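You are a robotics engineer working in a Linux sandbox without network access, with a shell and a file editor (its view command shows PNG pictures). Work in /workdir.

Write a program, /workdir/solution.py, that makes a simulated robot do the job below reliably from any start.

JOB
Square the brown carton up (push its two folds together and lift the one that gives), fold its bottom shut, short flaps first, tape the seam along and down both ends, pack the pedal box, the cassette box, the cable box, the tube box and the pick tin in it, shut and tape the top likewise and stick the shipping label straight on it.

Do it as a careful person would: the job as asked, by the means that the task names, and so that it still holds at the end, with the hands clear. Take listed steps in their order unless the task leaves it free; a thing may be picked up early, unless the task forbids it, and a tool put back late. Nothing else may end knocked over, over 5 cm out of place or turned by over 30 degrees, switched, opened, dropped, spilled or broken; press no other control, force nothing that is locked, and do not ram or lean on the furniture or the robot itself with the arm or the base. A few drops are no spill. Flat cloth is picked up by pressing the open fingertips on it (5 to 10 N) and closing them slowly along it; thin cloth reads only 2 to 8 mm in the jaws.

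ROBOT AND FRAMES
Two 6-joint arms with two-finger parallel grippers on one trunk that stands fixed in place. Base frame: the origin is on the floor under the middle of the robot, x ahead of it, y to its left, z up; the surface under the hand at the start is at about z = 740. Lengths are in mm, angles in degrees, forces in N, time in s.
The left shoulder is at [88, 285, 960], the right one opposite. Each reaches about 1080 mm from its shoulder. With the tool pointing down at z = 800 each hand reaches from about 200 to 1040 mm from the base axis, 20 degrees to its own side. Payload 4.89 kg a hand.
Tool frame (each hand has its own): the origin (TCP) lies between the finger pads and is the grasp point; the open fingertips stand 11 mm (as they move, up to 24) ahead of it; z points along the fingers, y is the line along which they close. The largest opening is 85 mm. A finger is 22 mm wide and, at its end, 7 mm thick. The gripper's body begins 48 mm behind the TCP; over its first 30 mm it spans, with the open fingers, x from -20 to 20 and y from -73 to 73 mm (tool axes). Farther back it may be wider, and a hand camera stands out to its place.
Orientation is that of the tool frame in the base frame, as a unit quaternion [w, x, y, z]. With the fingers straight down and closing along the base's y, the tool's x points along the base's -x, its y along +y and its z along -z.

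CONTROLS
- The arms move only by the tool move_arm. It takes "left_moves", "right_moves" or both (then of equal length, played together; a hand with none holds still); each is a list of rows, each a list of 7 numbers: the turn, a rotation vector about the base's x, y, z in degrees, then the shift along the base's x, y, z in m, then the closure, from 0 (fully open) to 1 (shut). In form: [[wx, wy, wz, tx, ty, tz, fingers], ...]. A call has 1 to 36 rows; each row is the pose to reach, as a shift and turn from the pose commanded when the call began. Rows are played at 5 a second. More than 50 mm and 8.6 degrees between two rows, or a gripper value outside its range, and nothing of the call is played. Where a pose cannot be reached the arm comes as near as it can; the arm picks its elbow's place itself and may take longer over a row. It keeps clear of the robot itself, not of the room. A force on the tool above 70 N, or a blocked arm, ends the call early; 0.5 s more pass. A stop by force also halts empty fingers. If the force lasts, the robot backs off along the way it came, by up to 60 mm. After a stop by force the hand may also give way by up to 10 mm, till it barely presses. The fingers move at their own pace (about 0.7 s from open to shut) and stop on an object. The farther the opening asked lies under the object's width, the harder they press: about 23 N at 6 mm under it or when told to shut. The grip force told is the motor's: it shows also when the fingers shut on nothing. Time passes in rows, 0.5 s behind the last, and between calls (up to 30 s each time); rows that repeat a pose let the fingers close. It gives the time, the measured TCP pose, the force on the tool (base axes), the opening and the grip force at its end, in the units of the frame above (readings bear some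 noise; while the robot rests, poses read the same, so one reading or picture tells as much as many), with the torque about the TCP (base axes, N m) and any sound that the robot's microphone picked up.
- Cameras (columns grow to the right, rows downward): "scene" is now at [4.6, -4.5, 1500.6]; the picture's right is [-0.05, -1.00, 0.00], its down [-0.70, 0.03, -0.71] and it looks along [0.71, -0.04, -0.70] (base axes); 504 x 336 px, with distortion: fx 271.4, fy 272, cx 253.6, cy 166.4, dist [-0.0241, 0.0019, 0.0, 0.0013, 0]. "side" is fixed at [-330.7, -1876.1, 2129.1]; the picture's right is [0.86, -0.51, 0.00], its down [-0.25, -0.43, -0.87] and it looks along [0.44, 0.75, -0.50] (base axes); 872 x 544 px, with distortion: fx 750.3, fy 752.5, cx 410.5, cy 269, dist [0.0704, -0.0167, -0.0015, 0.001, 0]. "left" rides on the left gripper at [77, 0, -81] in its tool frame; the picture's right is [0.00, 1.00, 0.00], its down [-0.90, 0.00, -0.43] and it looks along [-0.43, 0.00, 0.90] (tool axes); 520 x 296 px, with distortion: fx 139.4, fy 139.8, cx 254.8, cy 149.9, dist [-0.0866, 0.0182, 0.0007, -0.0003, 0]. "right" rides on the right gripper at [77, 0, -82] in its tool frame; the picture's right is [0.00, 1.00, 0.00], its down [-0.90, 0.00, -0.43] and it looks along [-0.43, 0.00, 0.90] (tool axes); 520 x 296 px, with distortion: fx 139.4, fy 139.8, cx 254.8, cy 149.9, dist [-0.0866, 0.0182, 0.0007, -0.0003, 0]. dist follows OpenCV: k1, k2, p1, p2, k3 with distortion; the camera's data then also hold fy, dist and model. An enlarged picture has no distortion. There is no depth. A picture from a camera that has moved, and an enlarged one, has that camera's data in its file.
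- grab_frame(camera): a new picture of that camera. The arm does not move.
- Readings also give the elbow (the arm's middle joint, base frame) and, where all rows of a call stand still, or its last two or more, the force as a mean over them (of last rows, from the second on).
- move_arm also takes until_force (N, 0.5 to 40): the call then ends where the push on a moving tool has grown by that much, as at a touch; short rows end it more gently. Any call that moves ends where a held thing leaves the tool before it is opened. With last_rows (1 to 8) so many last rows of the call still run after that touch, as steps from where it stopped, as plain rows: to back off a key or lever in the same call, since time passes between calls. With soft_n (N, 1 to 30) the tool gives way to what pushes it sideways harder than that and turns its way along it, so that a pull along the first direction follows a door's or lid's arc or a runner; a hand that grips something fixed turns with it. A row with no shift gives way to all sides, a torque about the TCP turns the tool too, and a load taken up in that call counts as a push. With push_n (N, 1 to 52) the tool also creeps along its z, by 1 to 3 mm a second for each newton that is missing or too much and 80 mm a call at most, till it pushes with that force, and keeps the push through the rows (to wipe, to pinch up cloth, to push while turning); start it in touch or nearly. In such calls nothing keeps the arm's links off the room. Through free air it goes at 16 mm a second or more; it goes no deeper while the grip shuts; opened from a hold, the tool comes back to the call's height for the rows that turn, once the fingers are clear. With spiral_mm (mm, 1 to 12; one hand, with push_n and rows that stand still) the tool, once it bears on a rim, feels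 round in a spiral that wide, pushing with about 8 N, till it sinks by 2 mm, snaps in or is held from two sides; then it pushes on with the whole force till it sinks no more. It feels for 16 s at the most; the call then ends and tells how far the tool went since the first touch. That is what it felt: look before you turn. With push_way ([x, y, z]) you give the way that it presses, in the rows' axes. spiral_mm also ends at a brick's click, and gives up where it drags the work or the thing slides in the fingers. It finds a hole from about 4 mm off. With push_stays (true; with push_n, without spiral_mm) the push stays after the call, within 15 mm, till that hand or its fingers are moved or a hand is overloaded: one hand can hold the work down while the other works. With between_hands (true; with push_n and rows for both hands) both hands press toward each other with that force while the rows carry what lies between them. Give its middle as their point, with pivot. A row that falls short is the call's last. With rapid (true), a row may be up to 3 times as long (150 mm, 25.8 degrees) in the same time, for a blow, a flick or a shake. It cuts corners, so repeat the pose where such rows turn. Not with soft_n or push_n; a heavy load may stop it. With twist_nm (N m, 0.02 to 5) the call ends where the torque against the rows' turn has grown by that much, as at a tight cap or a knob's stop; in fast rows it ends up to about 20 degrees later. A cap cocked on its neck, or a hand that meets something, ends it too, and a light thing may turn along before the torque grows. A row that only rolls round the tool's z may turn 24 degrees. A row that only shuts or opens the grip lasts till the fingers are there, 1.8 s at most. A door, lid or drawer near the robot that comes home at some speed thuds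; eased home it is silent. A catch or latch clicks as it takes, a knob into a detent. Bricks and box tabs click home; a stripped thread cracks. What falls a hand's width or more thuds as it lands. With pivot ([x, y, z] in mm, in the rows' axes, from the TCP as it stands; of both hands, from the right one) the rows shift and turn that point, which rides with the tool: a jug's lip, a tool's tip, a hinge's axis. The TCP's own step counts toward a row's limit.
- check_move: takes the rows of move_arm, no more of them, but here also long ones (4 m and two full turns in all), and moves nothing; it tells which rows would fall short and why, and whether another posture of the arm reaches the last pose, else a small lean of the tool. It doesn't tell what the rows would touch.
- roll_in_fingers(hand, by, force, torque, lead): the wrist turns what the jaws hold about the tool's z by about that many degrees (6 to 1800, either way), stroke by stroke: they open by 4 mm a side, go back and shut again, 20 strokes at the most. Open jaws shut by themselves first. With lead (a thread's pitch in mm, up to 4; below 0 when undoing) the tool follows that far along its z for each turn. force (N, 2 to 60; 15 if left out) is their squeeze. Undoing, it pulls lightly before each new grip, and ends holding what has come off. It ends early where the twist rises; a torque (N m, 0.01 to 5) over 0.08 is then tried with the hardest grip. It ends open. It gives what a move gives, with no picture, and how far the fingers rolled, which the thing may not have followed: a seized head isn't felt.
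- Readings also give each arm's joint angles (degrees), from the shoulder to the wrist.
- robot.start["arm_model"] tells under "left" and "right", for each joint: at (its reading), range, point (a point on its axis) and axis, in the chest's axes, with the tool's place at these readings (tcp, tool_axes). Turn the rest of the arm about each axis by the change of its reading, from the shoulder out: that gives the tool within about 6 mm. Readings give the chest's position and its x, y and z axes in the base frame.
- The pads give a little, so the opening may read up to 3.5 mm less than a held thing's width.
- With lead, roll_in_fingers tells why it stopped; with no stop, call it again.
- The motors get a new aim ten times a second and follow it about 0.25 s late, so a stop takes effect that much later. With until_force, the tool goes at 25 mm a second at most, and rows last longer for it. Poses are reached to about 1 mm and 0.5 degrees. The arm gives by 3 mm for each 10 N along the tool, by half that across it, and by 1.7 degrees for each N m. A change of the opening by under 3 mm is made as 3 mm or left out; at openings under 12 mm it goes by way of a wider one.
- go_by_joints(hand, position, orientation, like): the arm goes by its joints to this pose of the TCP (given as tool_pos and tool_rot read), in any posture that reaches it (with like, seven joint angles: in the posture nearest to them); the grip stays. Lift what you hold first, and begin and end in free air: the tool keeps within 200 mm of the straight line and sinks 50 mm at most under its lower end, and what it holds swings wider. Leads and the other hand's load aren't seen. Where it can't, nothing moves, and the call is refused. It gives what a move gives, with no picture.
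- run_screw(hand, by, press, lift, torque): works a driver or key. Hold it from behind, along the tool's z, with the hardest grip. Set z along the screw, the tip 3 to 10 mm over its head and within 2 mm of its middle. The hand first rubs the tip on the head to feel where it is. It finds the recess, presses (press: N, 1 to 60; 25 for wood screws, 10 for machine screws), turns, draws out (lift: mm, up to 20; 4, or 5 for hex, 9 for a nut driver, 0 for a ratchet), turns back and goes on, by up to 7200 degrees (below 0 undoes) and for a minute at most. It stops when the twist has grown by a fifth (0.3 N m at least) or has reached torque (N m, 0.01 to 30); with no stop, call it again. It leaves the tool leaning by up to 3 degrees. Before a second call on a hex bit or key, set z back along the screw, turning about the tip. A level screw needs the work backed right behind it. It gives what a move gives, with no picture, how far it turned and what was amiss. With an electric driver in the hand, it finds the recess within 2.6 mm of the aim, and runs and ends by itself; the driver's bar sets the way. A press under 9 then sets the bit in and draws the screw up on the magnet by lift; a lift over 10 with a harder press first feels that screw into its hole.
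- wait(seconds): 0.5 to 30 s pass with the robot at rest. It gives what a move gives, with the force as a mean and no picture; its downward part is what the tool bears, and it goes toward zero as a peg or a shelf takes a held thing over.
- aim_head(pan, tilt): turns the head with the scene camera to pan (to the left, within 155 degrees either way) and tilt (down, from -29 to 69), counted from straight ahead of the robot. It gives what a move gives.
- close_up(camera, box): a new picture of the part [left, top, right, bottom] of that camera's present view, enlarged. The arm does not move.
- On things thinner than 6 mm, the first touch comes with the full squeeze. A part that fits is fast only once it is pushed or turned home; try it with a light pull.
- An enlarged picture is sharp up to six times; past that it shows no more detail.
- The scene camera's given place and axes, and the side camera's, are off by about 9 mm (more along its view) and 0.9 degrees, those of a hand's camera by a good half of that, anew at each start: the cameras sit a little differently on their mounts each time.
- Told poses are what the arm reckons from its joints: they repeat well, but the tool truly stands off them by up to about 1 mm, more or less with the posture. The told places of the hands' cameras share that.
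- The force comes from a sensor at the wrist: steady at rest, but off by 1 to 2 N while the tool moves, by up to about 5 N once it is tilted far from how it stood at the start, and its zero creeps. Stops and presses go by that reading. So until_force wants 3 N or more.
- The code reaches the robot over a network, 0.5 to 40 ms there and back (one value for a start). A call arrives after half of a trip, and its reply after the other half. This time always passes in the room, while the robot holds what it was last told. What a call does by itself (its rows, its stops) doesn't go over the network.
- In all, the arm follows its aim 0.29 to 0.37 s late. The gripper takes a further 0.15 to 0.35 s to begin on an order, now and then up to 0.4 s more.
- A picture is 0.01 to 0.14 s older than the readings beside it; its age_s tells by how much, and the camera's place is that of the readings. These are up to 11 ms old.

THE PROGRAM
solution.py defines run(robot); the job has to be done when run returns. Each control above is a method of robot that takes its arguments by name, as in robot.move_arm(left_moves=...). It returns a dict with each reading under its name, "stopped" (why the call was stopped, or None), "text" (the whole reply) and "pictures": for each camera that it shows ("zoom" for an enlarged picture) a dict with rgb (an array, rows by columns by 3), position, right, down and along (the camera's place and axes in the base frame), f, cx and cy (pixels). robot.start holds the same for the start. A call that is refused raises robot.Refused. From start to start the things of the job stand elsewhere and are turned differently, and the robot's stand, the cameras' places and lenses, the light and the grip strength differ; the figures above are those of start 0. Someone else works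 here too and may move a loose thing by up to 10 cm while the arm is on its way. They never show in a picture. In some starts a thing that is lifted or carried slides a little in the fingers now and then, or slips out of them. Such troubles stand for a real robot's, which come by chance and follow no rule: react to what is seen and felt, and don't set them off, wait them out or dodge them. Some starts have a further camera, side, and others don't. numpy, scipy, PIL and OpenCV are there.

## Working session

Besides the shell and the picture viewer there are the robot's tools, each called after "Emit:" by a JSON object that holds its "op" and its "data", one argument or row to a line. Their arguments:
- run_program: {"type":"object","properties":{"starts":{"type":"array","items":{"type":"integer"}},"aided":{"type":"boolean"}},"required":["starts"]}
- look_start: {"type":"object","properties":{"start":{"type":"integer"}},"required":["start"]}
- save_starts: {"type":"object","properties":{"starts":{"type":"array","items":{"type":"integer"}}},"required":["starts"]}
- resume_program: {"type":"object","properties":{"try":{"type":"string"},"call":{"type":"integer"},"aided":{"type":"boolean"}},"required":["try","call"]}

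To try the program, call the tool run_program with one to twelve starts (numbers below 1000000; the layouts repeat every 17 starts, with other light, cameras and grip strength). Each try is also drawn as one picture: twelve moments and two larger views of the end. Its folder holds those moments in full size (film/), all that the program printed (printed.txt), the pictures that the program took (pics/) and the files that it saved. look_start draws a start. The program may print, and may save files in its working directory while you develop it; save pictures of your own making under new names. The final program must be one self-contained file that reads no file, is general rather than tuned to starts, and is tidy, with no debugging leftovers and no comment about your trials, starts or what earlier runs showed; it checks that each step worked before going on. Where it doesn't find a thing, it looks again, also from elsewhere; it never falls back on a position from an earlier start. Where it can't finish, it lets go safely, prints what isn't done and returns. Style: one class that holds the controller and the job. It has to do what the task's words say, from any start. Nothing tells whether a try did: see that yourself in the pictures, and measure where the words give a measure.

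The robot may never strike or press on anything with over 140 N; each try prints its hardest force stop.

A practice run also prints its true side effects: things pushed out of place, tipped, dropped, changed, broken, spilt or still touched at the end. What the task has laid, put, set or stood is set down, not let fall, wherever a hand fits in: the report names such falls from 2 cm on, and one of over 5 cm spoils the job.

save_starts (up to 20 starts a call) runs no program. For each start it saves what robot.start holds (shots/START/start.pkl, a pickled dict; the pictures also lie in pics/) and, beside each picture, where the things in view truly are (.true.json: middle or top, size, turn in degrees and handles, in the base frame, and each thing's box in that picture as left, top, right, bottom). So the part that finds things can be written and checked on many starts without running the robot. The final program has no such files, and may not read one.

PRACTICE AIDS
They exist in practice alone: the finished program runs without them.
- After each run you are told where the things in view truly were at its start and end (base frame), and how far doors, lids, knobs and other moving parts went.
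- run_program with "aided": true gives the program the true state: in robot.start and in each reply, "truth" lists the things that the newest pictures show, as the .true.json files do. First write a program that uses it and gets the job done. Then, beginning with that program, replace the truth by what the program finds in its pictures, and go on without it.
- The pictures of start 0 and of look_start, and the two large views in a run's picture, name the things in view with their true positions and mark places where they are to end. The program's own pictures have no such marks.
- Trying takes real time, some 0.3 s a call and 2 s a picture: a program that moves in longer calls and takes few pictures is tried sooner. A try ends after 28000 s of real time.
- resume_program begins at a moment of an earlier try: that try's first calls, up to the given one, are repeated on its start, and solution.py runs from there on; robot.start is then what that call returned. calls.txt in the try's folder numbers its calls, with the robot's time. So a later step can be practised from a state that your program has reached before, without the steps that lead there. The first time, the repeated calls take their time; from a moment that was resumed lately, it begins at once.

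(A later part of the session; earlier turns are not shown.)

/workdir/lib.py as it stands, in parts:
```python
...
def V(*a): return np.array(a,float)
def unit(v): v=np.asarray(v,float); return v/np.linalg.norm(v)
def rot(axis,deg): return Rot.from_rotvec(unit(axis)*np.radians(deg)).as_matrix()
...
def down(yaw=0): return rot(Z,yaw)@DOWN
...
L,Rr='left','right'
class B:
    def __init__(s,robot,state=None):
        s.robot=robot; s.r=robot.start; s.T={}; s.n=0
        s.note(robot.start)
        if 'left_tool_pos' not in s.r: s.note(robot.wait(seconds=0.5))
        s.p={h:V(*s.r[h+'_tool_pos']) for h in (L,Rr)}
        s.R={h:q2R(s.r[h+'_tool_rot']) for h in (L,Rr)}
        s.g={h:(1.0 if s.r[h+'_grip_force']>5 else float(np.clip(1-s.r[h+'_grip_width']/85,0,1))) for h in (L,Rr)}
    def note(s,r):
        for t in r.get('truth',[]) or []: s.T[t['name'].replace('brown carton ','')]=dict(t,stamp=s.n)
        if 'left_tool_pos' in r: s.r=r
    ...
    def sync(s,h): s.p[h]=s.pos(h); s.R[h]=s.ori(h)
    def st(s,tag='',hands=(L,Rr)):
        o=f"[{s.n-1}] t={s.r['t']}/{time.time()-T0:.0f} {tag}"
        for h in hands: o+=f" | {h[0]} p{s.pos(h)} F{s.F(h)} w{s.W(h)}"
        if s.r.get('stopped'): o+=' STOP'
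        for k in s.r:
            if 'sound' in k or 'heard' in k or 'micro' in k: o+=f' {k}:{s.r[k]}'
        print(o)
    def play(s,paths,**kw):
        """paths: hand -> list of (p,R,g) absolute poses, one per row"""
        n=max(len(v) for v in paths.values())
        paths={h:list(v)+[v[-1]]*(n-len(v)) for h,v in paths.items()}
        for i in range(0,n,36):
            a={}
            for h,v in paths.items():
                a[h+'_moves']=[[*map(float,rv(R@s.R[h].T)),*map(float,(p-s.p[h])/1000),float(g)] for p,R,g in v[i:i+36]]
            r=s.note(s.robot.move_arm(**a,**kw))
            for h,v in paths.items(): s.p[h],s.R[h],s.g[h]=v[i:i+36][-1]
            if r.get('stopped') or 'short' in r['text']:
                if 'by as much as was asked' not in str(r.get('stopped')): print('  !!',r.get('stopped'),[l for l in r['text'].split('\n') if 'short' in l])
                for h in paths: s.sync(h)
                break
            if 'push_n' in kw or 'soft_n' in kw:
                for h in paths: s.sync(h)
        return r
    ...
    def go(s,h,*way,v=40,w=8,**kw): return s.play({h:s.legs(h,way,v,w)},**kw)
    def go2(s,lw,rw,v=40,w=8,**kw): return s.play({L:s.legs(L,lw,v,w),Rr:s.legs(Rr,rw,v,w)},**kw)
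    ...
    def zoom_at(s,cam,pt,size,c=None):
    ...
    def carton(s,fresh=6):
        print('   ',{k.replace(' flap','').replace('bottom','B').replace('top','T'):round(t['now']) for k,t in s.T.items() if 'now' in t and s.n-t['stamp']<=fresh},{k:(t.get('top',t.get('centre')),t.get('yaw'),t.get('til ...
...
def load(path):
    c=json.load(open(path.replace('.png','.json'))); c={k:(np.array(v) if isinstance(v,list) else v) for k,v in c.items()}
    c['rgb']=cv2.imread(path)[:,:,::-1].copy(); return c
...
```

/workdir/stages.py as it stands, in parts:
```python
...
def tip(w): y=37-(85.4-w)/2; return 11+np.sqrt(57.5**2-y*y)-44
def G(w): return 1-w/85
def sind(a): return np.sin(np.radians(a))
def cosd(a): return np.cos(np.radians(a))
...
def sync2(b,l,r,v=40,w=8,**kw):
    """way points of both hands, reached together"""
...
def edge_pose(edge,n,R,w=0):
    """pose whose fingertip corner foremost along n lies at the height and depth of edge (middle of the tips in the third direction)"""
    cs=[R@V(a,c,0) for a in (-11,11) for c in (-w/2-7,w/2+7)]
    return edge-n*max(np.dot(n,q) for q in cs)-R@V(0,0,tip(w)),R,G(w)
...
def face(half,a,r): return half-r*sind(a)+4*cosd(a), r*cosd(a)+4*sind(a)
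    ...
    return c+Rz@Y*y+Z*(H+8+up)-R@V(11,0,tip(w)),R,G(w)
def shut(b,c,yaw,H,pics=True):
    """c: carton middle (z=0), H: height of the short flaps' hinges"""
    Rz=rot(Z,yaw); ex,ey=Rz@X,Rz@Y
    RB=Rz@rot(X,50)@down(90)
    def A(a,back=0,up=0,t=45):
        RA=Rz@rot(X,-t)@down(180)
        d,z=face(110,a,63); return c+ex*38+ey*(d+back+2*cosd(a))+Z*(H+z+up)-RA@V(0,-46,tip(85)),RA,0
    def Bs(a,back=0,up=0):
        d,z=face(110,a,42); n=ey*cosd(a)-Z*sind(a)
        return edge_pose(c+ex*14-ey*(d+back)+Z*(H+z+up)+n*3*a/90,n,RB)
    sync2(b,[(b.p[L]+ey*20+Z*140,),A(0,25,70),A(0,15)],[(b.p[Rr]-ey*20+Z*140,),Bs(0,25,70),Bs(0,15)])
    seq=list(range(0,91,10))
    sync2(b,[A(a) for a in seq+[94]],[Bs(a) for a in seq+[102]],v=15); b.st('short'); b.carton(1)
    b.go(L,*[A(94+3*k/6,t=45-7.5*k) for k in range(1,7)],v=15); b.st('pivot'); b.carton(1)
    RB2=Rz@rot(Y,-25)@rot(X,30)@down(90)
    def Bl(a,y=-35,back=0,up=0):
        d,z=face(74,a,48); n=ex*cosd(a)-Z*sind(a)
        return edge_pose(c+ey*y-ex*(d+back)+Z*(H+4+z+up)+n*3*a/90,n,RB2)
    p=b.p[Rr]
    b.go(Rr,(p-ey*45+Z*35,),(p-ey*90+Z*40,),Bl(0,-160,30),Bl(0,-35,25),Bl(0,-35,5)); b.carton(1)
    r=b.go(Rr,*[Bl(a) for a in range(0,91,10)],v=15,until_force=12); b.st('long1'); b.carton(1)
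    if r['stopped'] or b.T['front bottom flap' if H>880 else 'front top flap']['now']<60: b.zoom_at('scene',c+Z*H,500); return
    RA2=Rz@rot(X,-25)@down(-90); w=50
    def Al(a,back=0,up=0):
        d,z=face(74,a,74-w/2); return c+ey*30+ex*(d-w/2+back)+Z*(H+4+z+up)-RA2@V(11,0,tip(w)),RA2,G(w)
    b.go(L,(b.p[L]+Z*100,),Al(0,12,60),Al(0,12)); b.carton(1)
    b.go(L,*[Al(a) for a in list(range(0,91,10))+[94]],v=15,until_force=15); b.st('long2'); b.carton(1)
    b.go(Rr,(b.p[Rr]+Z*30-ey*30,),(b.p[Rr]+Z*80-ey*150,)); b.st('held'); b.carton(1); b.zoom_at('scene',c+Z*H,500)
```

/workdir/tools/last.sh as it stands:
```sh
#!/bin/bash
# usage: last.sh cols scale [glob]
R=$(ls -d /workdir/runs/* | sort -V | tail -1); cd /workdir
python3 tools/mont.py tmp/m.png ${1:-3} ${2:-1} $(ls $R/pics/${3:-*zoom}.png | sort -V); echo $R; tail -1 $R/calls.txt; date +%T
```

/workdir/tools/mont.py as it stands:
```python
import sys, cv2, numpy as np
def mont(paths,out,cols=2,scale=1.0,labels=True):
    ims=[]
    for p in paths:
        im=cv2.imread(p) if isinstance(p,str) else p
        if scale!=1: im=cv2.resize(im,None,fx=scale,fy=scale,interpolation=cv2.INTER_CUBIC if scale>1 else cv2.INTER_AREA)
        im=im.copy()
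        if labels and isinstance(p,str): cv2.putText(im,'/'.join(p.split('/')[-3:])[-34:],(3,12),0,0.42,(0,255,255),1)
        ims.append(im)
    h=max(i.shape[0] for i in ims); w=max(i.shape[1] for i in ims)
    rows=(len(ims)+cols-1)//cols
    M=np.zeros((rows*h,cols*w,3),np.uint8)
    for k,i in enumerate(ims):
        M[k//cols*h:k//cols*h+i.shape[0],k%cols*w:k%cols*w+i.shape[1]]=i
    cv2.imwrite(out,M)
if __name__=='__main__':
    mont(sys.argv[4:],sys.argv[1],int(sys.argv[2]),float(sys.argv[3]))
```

```bash
cd /workdir; cat > kin.py <<'E'
from lib import *
M=pickle.load(open('/workdir/shots/0/start.pkl','rb'))['arm_model']; J=[0,1,3,4,5,6]
class Arm:
    def __init__(s,h):
        m=M[h]; s.at=V(*m['at'])[J]; s.rng=np.array(m['range'])[J]; s.pt=np.array(m['point'])[J]+Z*960; s.ax=np.array([unit(m['axis'][j]) for j in J])
        s.tcp=V(*m['tcp'])+Z*960; s.R0=np.array(m['tool_axes']).T
    def fk(s,q):
        R=np.eye(3); t=np.zeros(3); P=[]; A=[]
        Rs=Rot.from_rotvec(s.ax*np.radians(q-s.at)[:,None]).as_matrix()
        for i in range(6):
            P.append(R@s.pt[i]+t); A.append(R@s.ax[i]); t=t+R@(s.pt[i]-Rs[i]@s.pt[i]); R=R@Rs[i]
        return R@s.tcp+t,R@s.R0,np.array(P),np.array(A)
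    def ik(s,p,R,q):
        q=V(*q)
        for it in range(40):
            p0,R0,P,A=s.fk(q); e=np.r_[(p-p0)/300,Rot.from_matrix(R@R0.T).as_rotvec()]
            if np.linalg.norm(e)<1e-3: break
            Jm=np.vstack([np.cross(A,p0-P).T/300,A.T]); d=np.linalg.solve(Jm.T@Jm+1e-4*np.eye(6),Jm.T@e)
            q=q+np.degrees(d*min(1,0.3/np.abs(d).max()))
        return q,np.linalg.norm(e)*300
    def follow(s,poses,q=None):
        q=s.at.copy() if q is None else q; out=[]
        for p,R,*_ in poses:
            p0,R0,_,_=s.fk(q); d=Rot.from_matrix(R@R0.T).as_rotvec(); n=int(max(1,np.linalg.norm(p-p0)/80,np.degrees(np.linalg.norm(d))/15))
            for k in range(1,n+1): q,e=s.ik(p0+(p-p0)*k/n,Rot.from_rotvec(d*k/n).as_matrix()@R0,q)
            out.append((q,e,np.minimum(q-s.rng[:,0],s.rng[:,1]-q)))
        return out
ARM={h:Arm(h) for h in (L,Rr)}
def show(h,poses,q=None,tag=''):
    for (q,e,m),po in zip(ARM[h].follow(poses,q),poses):
        P=ARM[h].fk(q)[2]
        print(tag,h[0],po[0].round(0),'q',q.round(0),f'err {e:.0f} margin {m.min():.0f}(j{m.argmin()+1})','w1',P[3].round(0),'w2',P[4].round(0),'w3',P[5].round(0))
    return q
E
python3 - <<'E'
from kin import *
for cx in (660,720):
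  for yaw in (-90,-135,180):
    for t in (0,25,45):
      show(L,[(V(cx+38,60,950),down(-90)),(V(cx+38,60,950),rot(X,-t)@down(yaw))],tag=f'{yaw} {t}') if 0 else print(cx,yaw,t,[ (o[0].round(0),round(o[1])) for o in ARM[L].follow([(V(cx+38,60,950),down(-90)),(V(cx+38,60,950),rot(X,-t)@down(yaw))])][-1])
E
```

```text
660 -90 0 (array([ 19.,  35.,  72., 107.,  90., -71.]), 0)
660 -90 25 (array([ 11.,  31.,  84., 120.,  65., -78.]), 0)
660 -90 45 (array([  5.,  31.,  91., 127.,  45., -83.]), 0)
660 -135 0 (array([  19.,   35.,   72.,  107.,   90., -116.]), 0)
660 -135 25 (array([  11.,   31.,   84.,  120.,   65., -123.]), 0)
660 -135 45 (array([   5.,   31.,   91.,  127.,   45., -128.]), 0)
660 180 0 (array([  19.,   35.,   72.,  107.,   90., -161.]), 0)
660 180 25 (array([  11.,   31.,   84.,  120.,   65., -168.]), 0)
660 180 45 (array([   5.,   31.,   91.,  127.,   45., -173.]), 0)
720 -90 0 (array([ 17.,  43.,  59., 102.,  90., -73.]), 0)
720 -90 25 (array([ 10.,  38.,  71., 114.,  65., -79.]), 0)
720 -90 45 (array([  4.,  38.,  79., 122.,  45., -84.]), 0)
720 -135 0 (array([  17.,   43.,   59.,  102.,   90., -118.]), 0)
720 -135 25 (array([  10.,   38.,   71.,  114.,   65., -124.]), 0)
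720 -135 45 (array([   4.,   38.,   79.,  122.,   45., -129.]), 0)
720 180 0 (array([  17.,   43.,   59.,  102.,   90., -163.]), 0)
720 180 25 (array([  10.,   38.,   71.,  114.,   65., -169.]), 0)
720 180 45 (array([   4.,   38.,   79.,  122.,   45., -174.]), 0)
```

```bash
cd /workdir
python3 - <<'E'
s=open('stages.py').read()
s=s.replace("def A(a,back=0,up=0,t=45):","def A(a,back=0,up=0,t=24):").replace("RA=Rz@rot(X,-t)@down(180)","RA=Rz@rot(X,-t)@down(-173)").replace("t=45-7.5*k) for k in range(1,7)","t=24-4*k) for k in range(1,7)")
s=s.replace("return c+ex*38+ey*(d+back","return c+ex*33+ey*(d+back")
open('stages.py','w').write(s)
s=open('lib.py').read()
s=s.replace("                for h in paths: s.sync(h)\n                break","                for h in paths: s.sync(h)\n                if 'short' in r['text'] and s.strict: raise SystemExit\n                break").replace("class B:\n","class B:\n    strict=True\n")
open('lib.py','w').write(s)
from stages import *
print((down(-173)@V(0,-46,0)))
E
```

```text
[-5.6 45.7  0. ]
```

Emit:
{"op": "resume_program", "data": {
  "try": "013_start0",
  "call": 17,
  "aided": true
}}

```text
start 0: the program ran to its end; ended at 57 s after 6 calls; force stops 0; side effects: wj carton left bottom is still touched; wj carton right bottom is still touched; wj carton front bottom is still touched; picture: runs/019_start0/film.png
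truly, at the start (base frame, mm): pedal box middle [830.0, 388.0, 764.0], turned -84.0 degrees; brown carton inside top [718.0, 59.0, 818.0], turned -93.0 degrees; cassette box middle [740.0, 383.0, 780.0], turned -89.0 degrees; cable box middle [645.0, 387.0, 759.0], turned -83.0 degrees; tube box middle [807.0, 275.0, 762.0], turned 1.0 degrees; pick tin middle [667.0, 273.0, 755.0], turned 7.0 degrees; shipping label middle [735.0, -451.0, 815.0], turned -74.0 degrees; brown carton right bottom flap middle [670.0, -124.0, 744.0], turned to -0.0 degrees (shut 90.0, open 0.0); brown carton back bottom flap middle [667.0, -89.0, 751.0], turned to 0.0 degrees (shut 90.0, open 0.0); red tape gun middle [756.0, -267.0, 769.0], turned -5.0 degrees; brown carton back wall middle [756.0, -93.0, 751.0], turned to 178.0 degrees (shut 90.0, open 0.0); white order tray middle [738.0, 343.0, 746.0], turned -87.0 degrees; brown carton back top flap middle [845.0, -97.0, 751.0], turned to 0.0 degrees (shut 90.0, open 0.0); brown carton front bottom flap middle [674.0, 61.0, 742.0], turned to 0.0 degrees (shut 90.0, open 0.0); label feeder middle [738.0, -451.0, 777.0], turned -74.0 degrees; brown carton left bottom flap middle [680.0, 96.0, 748.0], turned to 0.0 degrees (shut 90.0, open 0.0)
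truly, at the end (base frame, mm): brown carton middle [674.0, 6.0, 866.0], turned -83.0 degrees; pedal box middle [830.0, 388.0, 764.0], turned -84.0 degrees; brown carton inside top [750.0, 16.0, 911.0], turned -83.0 degrees; cable box middle [645.0, 387.0, 759.0], turned -83.0 degrees; tube box middle [807.0, 275.0, 762.0], turned 1.0 degrees; pick tin middle [667.0, 273.0, 755.0], turned 7.0 degrees; shipping label middle [735.0, -451.0, 815.0], turned -74.0 degrees; brown carton front bottom flap middle [677.0, 7.0, 955.0], turned to 5.3 degrees (shut 90.0, open 0.0); brown carton right bottom flap middle [761.0, -60.0, 911.0], turned to 93.1 degrees (shut 90.0, open 0.0); brown carton left bottom flap middle [740.0, 85.0, 912.0], turned to 91.8 degrees (shut 90.0, open 0.0); brown carton back bottom flap middle [828.0, 19.0, 955.0], turned to -1.4 degrees (shut 90.0, open 0.0); brown carton back wall middle [827.0, 19.0, 866.0], turned to 92.6 degrees (shut 90.0, open 0.0); brown carton right wall middle [764.0, -98.0, 866.0], turned to 87.4 degrees (shut 90.0, open 0.0); brown carton left wall middle [736.0, 124.0, 866.0], turned to 87.4 degrees (shut 90.0, open 0.0); brown carton front top flap middle [672.0, 6.0, 778.0], turned to -2.5 degrees (shut 90.0, open 0.0); brown carton back top flap middle [822.0, 18.0, 778.0], turned to 6.6 degrees (shut 90.0, open 0.0)
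truly, parts that move: brown carton right bottom flap turns from 90 (shut) to 0 (open) degrees: -0 at the start, -0 to 100.3 on the way, 93.1 at the end; brown carton back bottom flap turns from 90 (shut) to 0 (open) degrees: 0 at the start, -1.5 to 0 on the way, -1.4 at the end; brown carton back wall turns from 90 (shut) to 0 (open) degrees: 178 at the start, 45 to 178 on the way, 92.6 at the end; brown carton back top flap turns from 90 (shut) to 0 (open) degrees: 0 at the start, -0.3 to 6.6 on the way, 6.6 at the end; brown carton front bottom flap turns from 90 (shut) to 0 (open) degrees: 0 at the start, -1.5 to 5.3 on the way, 5.3 at the end; brown carton left bottom flap turns from 90 (shut) to 0 (open) degrees: 0 at the start, 0 to 92.8 on the way, 91.8 at the end; brown carton left wall turns from 90 (shut) to 0 (open) degrees: 88.5 at the start, 87.4 to 135 on the way, 87.4 at the end; brown carton right wall turns from 90 (shut) to 0 (open) degrees: 88.5 at the start, 87.4 to 135 on the way, 87.4 at the end
[2] t=47.8/17 short | l p[737.7   7.2 942.7] F[ 1.8 -0.6  2.8] w85.6 | r p[712.  -88.  933.9] F[ 0.7 -4.5  7.9] w0.0
    {'right wall': 88, 'left wall': 88, 'right B': 99, 'left B': 90, 'right T': 0, 'back wall': 92, 'back B': -2, 'front B': -2, 'back T': 0} {'brown carton': ([626.0, 18.0, 866.0], -94.0, 90), 'inside': ([702.0, 12.0, 911.0], -94.0, None)}
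[3] t=49.6/19 pivot | l p[737.6  -1.  921.4] F[-0.5 -0.7  2.8] w85.6 | r p[712.2 -87.7 933.4] F[ 1.4 -3.8  6.9] w0.0
    {'right wall': 88, 'left wall': 88, 'right B': 100, 'left B': 93, 'right T': 0, 'back wall': 92, 'back B': -2, 'front B': -2, 'back T': 0} {'brown carton': ([626.0, 18.0, 866.0], -94.0, 90), 'inside': ([702.0, 12.0, 911.0], -94.0, None)}
    {'right wall': 88, 'left wall': 88, 'right B': 93, 'left B': 92, 'right T': 0, 'back wall': 92, 'back B': -2, 'front B': -2, 'back T': 0} {'brown carton': ([626.0, 17.0, 866.0], -94.0, 90), 'inside': ([703.0, 12.0, 911.0], -94.0, None)}
[5] t=57.0/28 long1 | l p[738.6  -0.5 922.8] F[3.1 0.3 4.7] w85.1 | r p[662.1 -47.8 947.7] F[-6.1 -1.6  5. ] w0.0
    {'right wall': 87, 'left wall': 87, 'right B': 93, 'left B': 92, 'back wall': 93, 'back B': -1, 'front B': 5, 'back T': 7, 'front T': -2} {'brown carton': ([674.0, 6.0, 866.0], -83.0, 90), 'inside': ([750.0, 16.0, 911.0], -83.0, None)}
```

```bash
cd /workdir; tools/last.sh 3 1
```

```text
/workdir/runs/019_start0
23 57.0 s close_up
03:33:26
```

View /workdir/tmp/m.png

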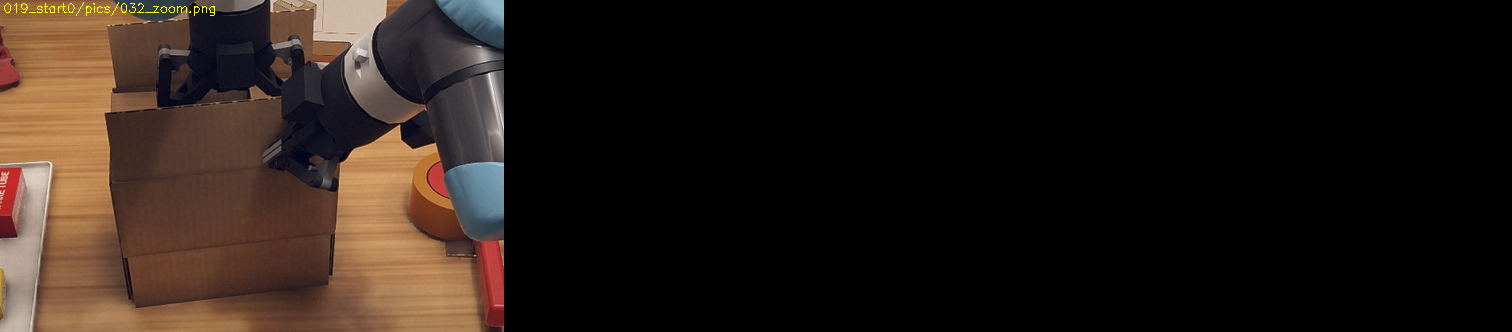

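```bash
cd /workdir; python3 - <<'E'
s=open('stages.py').read()
s=s.replace("RB=Rz@rot(X,50)@down(90)","RB=Rz@rot(X,55)@down(90)").replace("d,z=face(110,a,42); n=ey","d,z=face(110,a,60); n=ey").replace("edge_pose(c+ex*14-ey","edge_pose(c-ex*6-ey")
s=s.replace("seq+[102]]","seq+[99]]")
s=s.replace("d,z=face(74,a,48); n=ex","d,z=face(74,a,68-6*min(a,30)/30); n=ex")
s=s.replace("    r=b.go(Rr,*[Bl(a) for a in range(0,91,10)],v=15,until_force=12); b.st('long1'); b.carton(1)\n","""    pA=b.p[L]
    for seq in ((0,5,10),(15,20),(30,40),(50,60),(70,80,90)):
        r=sync2(b,[(pA-Z*6*min(a,40)/40,) for a in seq],[Bl(a) for a in seq],v=15,until_force=12); b.st(f'long1 {seq[-1]}'); print('     ',b.T['front bottom flap']['now'],b.T['inside']['top'])
        if r['stopped']: break
""")
open('stages.py','w').write(s)
E
```

```text
(no output)
```

Emit:
{"op": "resume_program", "data": {
  "try": "013_start0",
  "call": 17,
  "aided": true
}}

```text
start 0: the program ran to its end; ended at 71 s after 13 calls; force stops 0; side effects: wj carton back bottom is still touched; picture: runs/020_start0/film.png
truly, at the start (base frame, mm): pedal box middle [830.0, 388.0, 764.0], turned -84.0 degrees; brown carton inside top [718.0, 59.0, 818.0], turned -93.0 degrees; cassette box middle [740.0, 383.0, 780.0], turned -89.0 degrees; cable box middle [645.0, 387.0, 759.0], turned -83.0 degrees; tube box middle [807.0, 275.0, 762.0], turned 1.0 degrees; pick tin middle [667.0, 273.0, 755.0], turned 7.0 degrees; shipping label middle [735.0, -451.0, 815.0], turned -74.0 degrees; brown carton right bottom flap middle [670.0, -124.0, 744.0], turned to -0.0 degrees (shut 90.0, open 0.0); brown carton back bottom flap middle [667.0, -89.0, 751.0], turned to 0.0 degrees (shut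 90.0, open 0.0); red tape gun middle [756.0, -267.0, 769.0], turned -5.0 degrees; brown carton back wall middle [756.0, -93.0, 751.0], turned to 178.0 degrees (shut 90.0, open 0.0); white order tray middle [738.0, 343.0, 746.0], turned -87.0 degrees; brown carton back top flap middle [845.0, -97.0, 751.0], turned to 0.0 degrees (shut 90.0, open 0.0); brown carton front bottom flap middle [674.0, 61.0, 742.0], turned to 0.0 degrees (shut 90.0, open 0.0); label feeder middle [738.0, -451.0, 777.0], turned -74.0 degrees; brown carton left bottom flap middle [680.0, 96.0, 748.0], turned to 0.0 degrees (shut 90.0, open 0.0)
truly, at the end (base frame, mm): brown carton middle [571.0, -11.0, 866.0], turned -84.0 degrees; pedal box middle [830.0, 388.0, 764.0], turned -84.0 degrees; brown carton inside top [648.0, -3.0, 911.0], turned -84.0 degrees; cassette box middle [740.0, 383.0, 780.0], turned -89.0 degrees; cable box middle [645.0, 387.0, 759.0], turned -83.0 degrees; tube box middle [807.0, 275.0, 762.0], turned 1.0 degrees; pick tin middle [667.0, 273.0, 755.0], turned 7.0 degrees; shipping label middle [735.0, -451.0, 815.0], turned -74.0 degrees; brown carton back bottom flap middle [723.0, -1.0, 955.0], turned to 2.3 degrees (shut 90.0, open 0.0); brown carton left bottom flap middle [639.0, 67.0, 914.0], turned to 88.6 degrees (shut 90.0, open 0.0); brown carton back wall middle [725.0, -1.0, 866.0], turned to 92.4 degrees (shut 90.0, open 0.0); brown carton front bottom flap middle [599.0, -8.0, 943.0], turned to 46.6 degrees (shut 90.0, open 0.0); brown carton right bottom flap middle [657.0, -79.0, 917.0], turned to 84.5 degrees (shut 90.0, open 0.0); brown carton left wall middle [637.0, 106.0, 866.0], turned to 87.6 degrees (shut 90.0, open 0.0); brown carton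 right wall middle [660.0, -117.0, 866.0], turned to 87.6 degrees (shut 90.0, open 0.0); brown carton back top flap middle [726.0, -1.0, 778.0], turned to -1.7 degrees (shut 90.0, open 0.0)
truly, parts that move: brown carton right bottom flap turns from 90 (shut) to 0 (open) degrees: -0 at the start, -0 to 98.9 on the way, 84.5 at the end; brown carton back bottom flap turns from 90 (shut) to 0 (open) degrees: 0 at the start, -1.5 to 3.6 on the way, 2.3 at the end; brown carton back wall turns from 90 (shut) to 0 (open) degrees: 178 at the start, 45 to 178 on the way, 92.4 at the end; brown carton back top flap turns from 90 (shut) to 0 (open) degrees: 0 at the start, -1.9 to 3.5 on the way, -1.7 at the end; brown carton front bottom flap turns from 90 (shut) to 0 (open) degrees: 0 at the start, -1.4 to 87.1 on the way, 46.6 at the end; brown carton left bottom flap turns from 90 (shut) to 0 (open) degrees: 0 at the start, 0 to 96.2 on the way, 88.6 at the end; brown carton left wall turns from 90 (shut) to 0 (open) degrees: 88.5 at the start, 87.4 to 135 on the way, 87.6 at the end; brown carton right wall turns from 90 (shut) to 0 (open) degrees: 88.5 at the start, 87.4 to 135 on the way, 87.6 at the end
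: 99, 'left B': 91, 'right T': 0, 'back wall': 92, 'back B': -2, 'front B': -1, 'back T': 1} {'brown carton': ([627.0, 18.0, 866.0], -99.0, 90), 'inside': ([703.0, 6.0, 911.0], -99.0, None)}
[3] t=49.8/21 pivot | l p[737.8  -0.9 922. ] F[0.1 0.8 3.7] w85.1 | r p[692.  -70.1 929.6] F[ 1.5 -2.4  4.1] w0.0
    {'right wall': 87, 'left wall': 87, 'right B': 99, 'left B': 93, 'right T': 0, 'back wall': 93, 'back B': -2, 'front B': -1, 'back T': 1} {'brown carton': ([627.0, 18.0, 866.0], -99.0, 90), 'inside': ([703.0, 6.0, 911.0], -99.0, None)}
    {'right wall': 87, 'left wall': 87, 'right B': 93, 'left B': 93, 'left T': 0, 'back wall': 93, 'back B': -2, 'front B': 1, 'back T': 1} {'brown carton': ([627.0, 18.0, 866.0], -99.0, 90), 'inside': ([703.0, 6.0, 911.0], -99.0, None)}
[5] t=54.6/27 long1 10 | l p[738.9  -1.3 922.7] F[3.3 0.  6. ] w85.1 | r p[ 613.4  -47.3 1003.5] F[-5.1 -2.1  1. ] w0.0
      11.4 [704.0, 6.0, 911.0]
[6] t=55.7/29 long1 20 | l p[738.9  -1.5 922.3] F[4.5 0.1 8.1] w85.6 | r p[ 625.3  -47.7 1000.8] F[-6.9 -3.2  1.4] w0.0
      19.1 [706.0, 5.0, 911.0]
[7] t=57.3/31 long1 40 | l p[738.8  -1.6 919.6] F[4.9 0.3 7.7] w85.6 | r p[646.  -47.8 991.1] F[-6.1 -2.2  2.4] w0.0
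      38.6 [706.0, 5.0, 911.0]
[8] t=59.0/33 long1 60 | l p[738.9  -1.5 919.2] F[ 3.7 -1.3  7.7] w85.6 | r p[664.4 -47.8 975.4] F[-5.1 -1.   3.6] w0.0
      59.1 [707.0, 5.0, 911.0]
[9] t=60.9/37 long1 90 | l p[738.8  -1.2 918.6] F[ 3.3 -1.1  6.7] w85.6 | r p[677.2 -48.3 947.2] F[-2.6 -0.3  4.6] w0.0
      86.5 [706.0, 5.0, 911.0]
    {'right wall': 87, 'left wall': 87, 'right B': 89, 'left B': 90, 'right T': 0, 'back wall': 93, 'back B': 2, 'front B': 87, 'front T': 3} {'brown carton': ([626.0, 17.0, 866.0], -99.0, 90), 'inside': ([702.0, 6.0, 911.0], -99.0, None)}
[11] t=69.3/47 long2 | l p[700.6  28.6 953.4] F[ 2.9 -1.6  2.5] w50.9 | r p[677.5 -47.6 945.6] F[-0.4 -0.4  1.7] w0.0 STOP
    {'right wall': 87, 'left wall': 87, 'right B': 87, 'left B': 89, 'right T': 0, 'back wall': 93, 'back B': 4, 'front B': 69, 'back T': -2} {'brown carton': ([573.0, -8.0, 866.0], -85.0, 90), 'inside': ([650.0, -1.0, 911.0], -85.0, None)}
[12] t=71.2/50 held | l p[699.6  27.8 953.8] F[ 1.1 -0.1  3.4] w50.4 | r p[ 674.9 -197.6 1025.1] F[ 0.4 -0.4 -0.1] w0.0
    {'right wall': 88, 'left wall': 88, 'right B': 84, 'left B': 89, 'left T': 0, 'back wall': 92, 'back B': 2, 'front B': 47, 'back T': -2} {'brown carton': ([571.0, -11.0, 866.0], -84.0, 90), 'inside': ([648.0, -3.0, 911.0], -84.0, None)}
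```

```bash
cd /workdir; tools/last.sh 3 1; head -12 $(ls -d runs/* | tail -1)/printed.txt | cut -c1-250
```

```text
/workdir/runs/020_start0
30 71.2 s close_up
03:35:53
[2] t=47.9/19 short | l p[738.1   7.6 943.2] F[0.3 0.  3.7] w85.1 | r p[692.1 -70.5 929.6] F[ 0.2 -3.1  5.3] w0.0
    {'right wall': 88, 'left wall': 88, 'right B': 99, 'left B': 91, 'right T': 0, 'back wall': 92, 'back B': -2, 'front B': -1, 'back T': 1} {'brown carton': ([627.0, 18.0, 866.0], -99.0, 90), 'inside': ([703.0, 6.0, 911.0], -99.0, None)}
[3] t=49.8/21 pivot | l p[737.8  -0.9 922. ] F[0.1 0.8 3.7] w85.1 | r p[692.  -70.1 929.6] F[ 1.5 -2.4  4.1] w0.0
    {'right wall': 87, 'left wall': 87, 'right B': 99, 'left B': 93, 'right T': 0, 'back wall': 93, 'back B': -2, 'front B': -1, 'back T': 1} {'brown carton': ([627.0, 18.0, 866.0], -99.0, 90), 'inside': ([703.0, 6.0, 911.0], -99.0, None)}
    {'right wall': 87, 'left wall': 87, 'right B': 93, 'left B': 93, 'left T': 0, 'back wall': 93, 'back B': -2, 'front B': 1, 'back T': 1} {'brown carton': ([627.0, 18.0, 866.0], -99.0, 90), 'inside': ([703.0, 6.0, 911.0], -99.0, None)}
[5] t=54.6/27 long1 10 | l p[738.9  -1.3 922.7] F[3.3 0.  6. ] w85.1 | r p[ 613.4  -47.3 1003.5] F[-5.1 -2.1  1. ] w0.0
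      11.4 [704.0, 6.0, 911.0]
[6] t=55.7/29 long1 20 | l p[738.9  -1.5 922.3] F[4.5 0.1 8.1] w85.6 | r p[ 625.3  -47.7 1000.8] F[-6.9 -3.2  1.4] w0.0
      19.1 [706.0, 5.0, 911.0]
[7] t=57.3/31 long1 40 | l p[738.8  -1.6 919.6] F[4.9 0.3 7.7] w85.6 | r p[646.  -47.8 991.1] F[-6.1 -2.2  2.4] w0.0
      38.6 [706.0, 5.0, 911.0]
[8] t=59.0/33 long1 60 | l p[738.9  -1.5 919.2] F[ 3.7 -1.3  7.7] w85.6 | r p[664.4 -47.8 975.4] F[-5.1 -1.   3.6] w0.0
```

View /workdir/tmp/m.png

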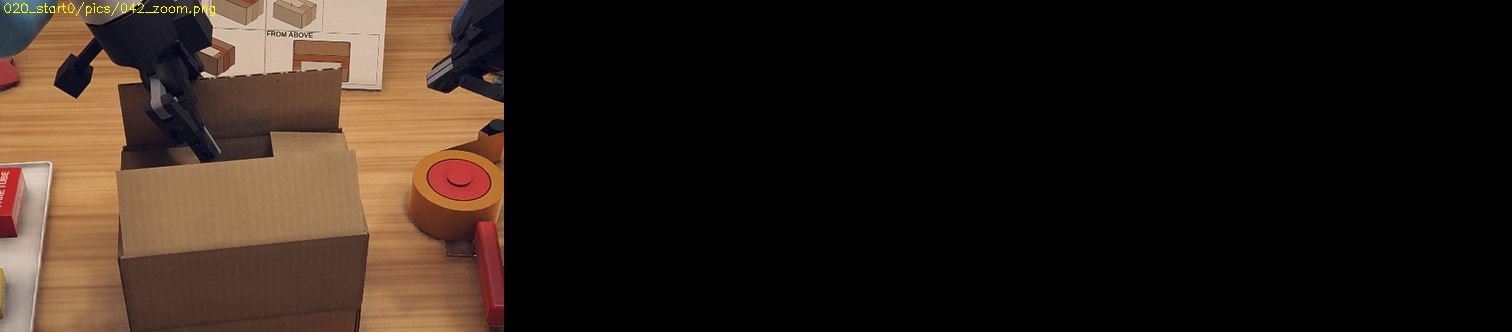

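```bash
cd /workdir
python3 - <<'E'
s=open('stages.py').read()
i=s.index("def shut(b")
s=s[:i]+'''def crease(b,c,yaw,H,deep=100,w=40):
    Rz=rot(Z,yaw); ex,ey=Rz@X,Rz@Y
    def S(h,a,back=0,up=0):
        s=1 if h==L else -1; R=Rz@rot(X,-25*s)@down(-90*s)
        d,z=face(110,a,60); n=-s*ey*cosd(a)-Z*sind(a)
        return edge_pose(c+ey*s*(d+back)+Z*(H+z+up)+n*2*a/90,n,R,w)
    def both(seq): return [S(L,*a) for a in seq],[S(Rr,*a) for a in seq]
    l,r=both([(0,25,70),(0,15)])
    sync2(b,[(b.p[L]+ey*20+Z*140,)]+l,[(b.p[Rr]-ey*20+Z*140,)]+r)
    sync2(b,*both([(a,) for a in list(range(0,deep,10))+[deep]]),v=15); b.st('crease'); b.carton(1)
    sync2(b,*both([(80,),(60,),(40,),(30,20,30)]),v=30)
def shut(b,c,yaw,H,pics=True):
    """c: carton middle (z=0), H: height of the short flaps' hinges"""
    Rz=rot(Z,yaw); ex,ey=Rz@X,Rz@Y; name='front bottom flap' if H>880 else 'front top flap'
    crease(b,c,yaw,H)
    RB=Rz@rot(X,55)@down(90)
    def A(a,back=0,up=0,t=24):
        RA=Rz@rot(X,-t)@down(-173)
        d,z=face(110,a,63); return c+ex*33+ey*(d+back+2*cosd(a))+Z*(H+z+up)-RA@V(0,-46,tip(85)),RA,0
    def Bs(a,back=0,up=0):
        d,z=face(110,a,58); n=ey*cosd(a)-Z*sind(a)
        return edge_pose(c-ex*6-ey*(d+back)+Z*(H+z+up)+n*3*a/90,n,RB)
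    sync2(b,[(b.p[L]+Z*30,),A(35,10,60),A(35)],[(b.p[Rr]+Z*30,),Bs(35,20,60),Bs(35)]); b.carton(1)
    seq=list(range(40,91,10))
    sync2(b,[A(a) for a in seq+[94]]+[A(94+3*k/6,t=24-4*k) for k in range(1,7)],[Bs(a) for a in seq+[99]*7],v=15); b.st('pivot'); b.carton(1)
    RB2=Rz@rot(Y,-25)@rot(X,30)@down(90)
    def Bl(a,y=-35,back=0,up=0):
        d,z=face(74,a,68-6*min(a,30)/30); n=ex*cosd(a)-Z*sind(a)
        return edge_pose(c+ey*y-ex*(d+back)+Z*(H+4+z+up)+n*3*a/90,n,RB2)
    p=b.p[Rr]
    b.go(Rr,(p-ey*45+Z*35,),(p-ey*90+Z*40,),Bl(0,-160,30),Bl(0,-35,25),Bl(0,-35,5))
    pA=b.p[L]; seq=(0,5,10,15,20,30,40,50,60,70,80,90)
    r=sync2(b,[(pA-Z*6*min(a,40)/40,) for a in seq],[Bl(a) for a in seq],v=15,until_force=14); b.st(f'long1'); b.carton(1)
    if r['stopped'] or b.T[name]['now']<60: b.zoom_at('scene',c+Z*H,500); return
    RA2=Rz@rot(X,-25)@down(-90); w=36
    def Al(a,back=0,up=0):
        d,z=face(74,a,65-(65-74+w/2)*min(a,60)/60); return c+ey*30+ex*(d-w/2+back)+Z*(H+4+z+up)-RA2@V(11,0,tip(w)),RA2,G(w)
    b.go2([(b.p[L]+Z*100,),Al(0,12,60),Al(0,12)],[(b.p[Rr]-Z*7,)],v=40); b.st('B presses'); b.carton(1)
    b.go(L,*[Al(a) for a in list(range(0,91,10))+[94]],v=15,until_force=15); b.st('long2'); b.carton(1)
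    b.go(Rr,(b.p[Rr]+Z*30-ey*30,),(b.p[Rr]+Z*80-ey*150,)); b.st('held'); b.carton(1); b.zoom_at('scene',c+Z*H,500)
'''
open('stages.py','w').write(s)
E
```

```text
(no output)
```

Emit:
{"op": "resume_program", "data": {
  "try": "013_start0",
  "call": 17,
  "aided": true
}}

```text
start 0: the program ran to its end; ended at 74 s after 11 calls; force stops 0; side effects: wj carton back bottom is still touched; wj carton front bottom is still touched; picture: runs/021_start0/film.png
truly, at the start (base frame, mm): pedal box middle [830.0, 388.0, 764.0], turned -84.0 degrees; brown carton inside top [718.0, 59.0, 818.0], turned -93.0 degrees; cassette box middle [740.0, 383.0, 780.0], turned -89.0 degrees; cable box middle [645.0, 387.0, 759.0], turned -83.0 degrees; tube box middle [807.0, 275.0, 762.0], turned 1.0 degrees; pick tin middle [667.0, 273.0, 755.0], turned 7.0 degrees; shipping label middle [735.0, -451.0, 815.0], turned -74.0 degrees; brown carton right bottom flap middle [670.0, -124.0, 744.0], turned to -0.0 degrees (shut 90.0, open 0.0); brown carton back bottom flap middle [667.0, -89.0, 751.0], turned to 0.0 degrees (shut 90.0, open 0.0); red tape gun middle [756.0, -267.0, 769.0], turned -5.0 degrees; brown carton back wall middle [756.0, -93.0, 751.0], turned to 178.0 degrees (shut 90.0, open 0.0); white order tray middle [738.0, 343.0, 746.0], turned -87.0 degrees; brown carton back top flap middle [845.0, -97.0, 751.0], turned to 0.0 degrees (shut 90.0, open 0.0); brown carton front bottom flap middle [674.0, 61.0, 742.0], turned to 0.0 degrees (shut 90.0, open 0.0); label feeder middle [738.0, -451.0, 777.0], turned -74.0 degrees; brown carton left bottom flap middle [680.0, 96.0, 748.0], turned to 0.0 degrees (shut 90.0, open 0.0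)
truly, at the end (base frame, mm): brown carton middle [629.0, 1.0, 866.0], turned -90.0 degrees; pedal box middle [830.0, 388.0, 764.0], turned -84.0 degrees; brown carton inside top [705.0, 0.0, 911.0], turned -90.0 degrees; cassette box middle [740.0, 383.0, 780.0], turned -89.0 degrees; cable box middle [645.0, 387.0, 759.0], turned -83.0 degrees; tube box middle [807.0, 275.0, 762.0], turned 1.0 degrees; pick tin middle [667.0, 273.0, 755.0], turned 7.0 degrees; shipping label middle [735.0, -451.0, 815.0], turned -74.0 degrees; brown carton front bottom flap middle [667.0, 0.0, 919.0], turned to 87.2 degrees (shut 90.0, open 0.0); brown carton left bottom flap middle [706.0, 73.0, 913.0], turned to 89.5 degrees (shut 90.0, open 0.0); brown carton back bottom flap middle [744.0, -2.0, 919.0], turned to 87.4 degrees (shut 90.0, open 0.0); brown carton right bottom flap middle [705.0, -75.0, 913.0], turned to 89.6 degrees (shut 90.0, open 0.0); brown carton left wall middle [706.0, 111.0, 866.0], turned to 89.2 degrees (shut 90.0, open 0.0); brown carton back wall middle [782.0, -2.0, 866.0], turned to 90.8 degrees (shut 90.0, open 0.0); brown carton right wall middle [705.0, -113.0, 866.0], turned to 89.2 degrees (shut 90.0, open 0.0); brown carton left top flap middle [706.0, 111.0, 781.0], turned to 0.0 degrees (shut 90.0, open 0.0)
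truly, parts that move: brown carton right bottom flap turns from 90 (shut) to 0 (open) degrees: -0 at the start, -0 to 98.8 on the way, 89.6 at the end; brown carton back bottom flap turns from 90 (shut) to 0 (open) degrees: 0 at the start, 0 to 88.5 on the way, 87.4 at the end; brown carton back wall turns from 90 (shut) to 0 (open) degrees: 178 at the start, 45 to 178 on the way, 90.8 at the end; brown carton back top flap turns from 90 (shut) to 0 (open) degrees: 0 at the start, 0 to 4.6 on the way, 4.6 at the end; brown carton front bottom flap turns from 90 (shut) to 0 (open) degrees: 0 at the start, 0 to 90.3 on the way, 87.2 at the end; brown carton left bottom flap turns from 90 (shut) to 0 (open) degrees: 0 at the start, 0 to 97.7 on the way, 89.5 at the end; brown carton left wall turns from 90 (shut) to 0 (open) degrees: 88.5 at the start, 88.5 to 135 on the way, 89.2 at the end; brown carton right wall turns from 90 (shut) to 0 (open) degrees: 88.5 at the start, 88.5 to 135 on the way, 89.2 at the end
[2] t=46.0/23 crease | l p[700.3  58.1 933.1] F[1.  0.6 3.9] w40.8 | r p[699.  -60.5 933.1] F[ 0.4 -2.9  4.6] w40.8
    {'right wall': 90, 'left wall': 90, 'right B': 97, 'left B': 97, 'left T': 0, 'right T': 0, 'back wall': 90, 'back B': 0, 'front B': 0} {'brown carton': ([623.0, 0.0, 866.0], -91.0, 90), 'inside': ([700.0, -2.0, 911.0], -91.0, None)}
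    {'right wall': 90, 'left wall': 90, 'right B': 48, 'left B': 48, 'right T': 0, 'back wall': 90, 'back B': 0, 'front B': 0, 'back T': 0} {'brown carton': ([623.0, 0.0, 866.0], -91.0, 90), 'inside': ([699.0, -2.0, 911.0], -91.0, None)}
[5] t=54.4/33 pivot | l p[737.3  -1.1 921.1] F[0.4 0.6 2.4] w85.1 | r p[692.1 -71.8 929.5] F[ 1.  -1.8  4.4] w0.0
    {'right wall': 89, 'left wall': 89, 'right B': 99, 'left B': 94, 'right T': 0, 'back wall': 91, 'back B': 0, 'front B': 0, 'back T': 0} {'brown carton': ([623.0, 2.0, 866.0], -91.0, 90), 'inside': ([699.0, 1.0, 911.0], -91.0, None)}
[7] t=62.8/46 long1 | l p[737.9  -1.1 916.7] F[ 2.4 -0.5  4.6] w85.1 | r p[677.3 -47.6 947.3] F[-3.  -0.4  5.3] w0.0
    {'right wall': 89, 'left wall': 89, 'right B': 98, 'left B': 98, 'back wall': 91, 'back B': 0, 'front B': 86, 'back T': 5, 'front T': -1} {'brown carton': ([629.0, 2.0, 866.0], -91.0, 90), 'inside': ([706.0, 1.0, 911.0], -91.0, None)}
[8] t=66.7/50 B presses | l p[ 771.5   27.6 1008. ] F[ 0.7 -0.9  0.1] w36.0 | r p[677.8 -47.6 942.4] F[-1.4 -0.6 10.2] w0.0
    {'right wall': 89, 'left wall': 89, 'right B': 90, 'left B': 90, 'right T': 0, 'back wall': 91, 'back B': 0, 'front B': 90, 'front T': -1} {'brown carton': ([629.0, 2.0, 866.0], -91.0, 90), 'inside': ([706.0, 1.0, 911.0], -91.0, None)}
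[9] t=71.8/57 long2 | l p[699.1  28.1 945.4] F[-0.2 -0.5  4.8] w36.0 | r p[677.8 -47.5 942.4] F[-0.4  0.1  9.4] w0.0
    {'right wall': 89, 'left wall': 89, 'right B': 90, 'left B': 90, 'right T': 0, 'back wall': 91, 'back B': 88, 'front B': 90, 'front T': -1} {'brown carton': ([629.0, 2.0, 866.0], -90.0, 90), 'inside': ([706.0, 2.0, 911.0], -90.0, None)}
[10] t=73.6/60 held | l p[699.3  28.1 946.5] F[ 0.3 -1.   7.9] w36.5 | r p[ 674.8 -197.7 1017.7] F[ 0.  -0.4 -0.1] w0.0
    {'right wall': 89, 'left wall': 89, 'right B': 90, 'left B': 90, 'left T': 0, 'back wall': 91, 'back B': 87, 'front B': 87, 'front T': -1} {'brown carton': ([629.0, 1.0, 866.0], -90.0, 90), 'inside': ([705.0, 0.0, 911.0], -90.0, None)}
```

```bash
cd /workdir; tools/last.sh 3 1; head -5 $(ls -d runs/* | tail -1)/printed.txt | cut -c1-250
```

```text
/workdir/runs/021_start0
28 73.6 s close_up
03:38:36
[2] t=46.0/23 crease | l p[700.3  58.1 933.1] F[1.  0.6 3.9] w40.8 | r p[699.  -60.5 933.1] F[ 0.4 -2.9  4.6] w40.8
    {'right wall': 90, 'left wall': 90, 'right B': 97, 'left B': 97, 'left T': 0, 'right T': 0, 'back wall': 90, 'back B': 0, 'front B': 0} {'brown carton': ([623.0, 0.0, 866.0], -91.0, 90), 'inside': ([700.0, -2.0, 911.0], -91.0, None)}
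    {'right wall': 90, 'left wall': 90, 'right B': 48, 'left B': 48, 'right T': 0, 'back wall': 90, 'back B': 0, 'front B': 0, 'back T': 0} {'brown carton': ([623.0, 0.0, 866.0], -91.0, 90), 'inside': ([699.0, -2.0, 911.0], -91.0, None)}
[5] t=54.4/33 pivot | l p[737.3  -1.1 921.1] F[0.4 0.6 2.4] w85.1 | r p[692.1 -71.8 929.5] F[ 1.  -1.8  4.4] w0.0
    {'right wall': 89, 'left wall': 89, 'right B': 99, 'left B': 94, 'right T': 0, 'back wall': 91, 'back B': 0, 'front B': 0, 'back T': 0} {'brown carton': ([623.0, 2.0, 866.0], -91.0, 90), 'inside': ([699.0, 1.0, 911.0], -91.0, None)}
```

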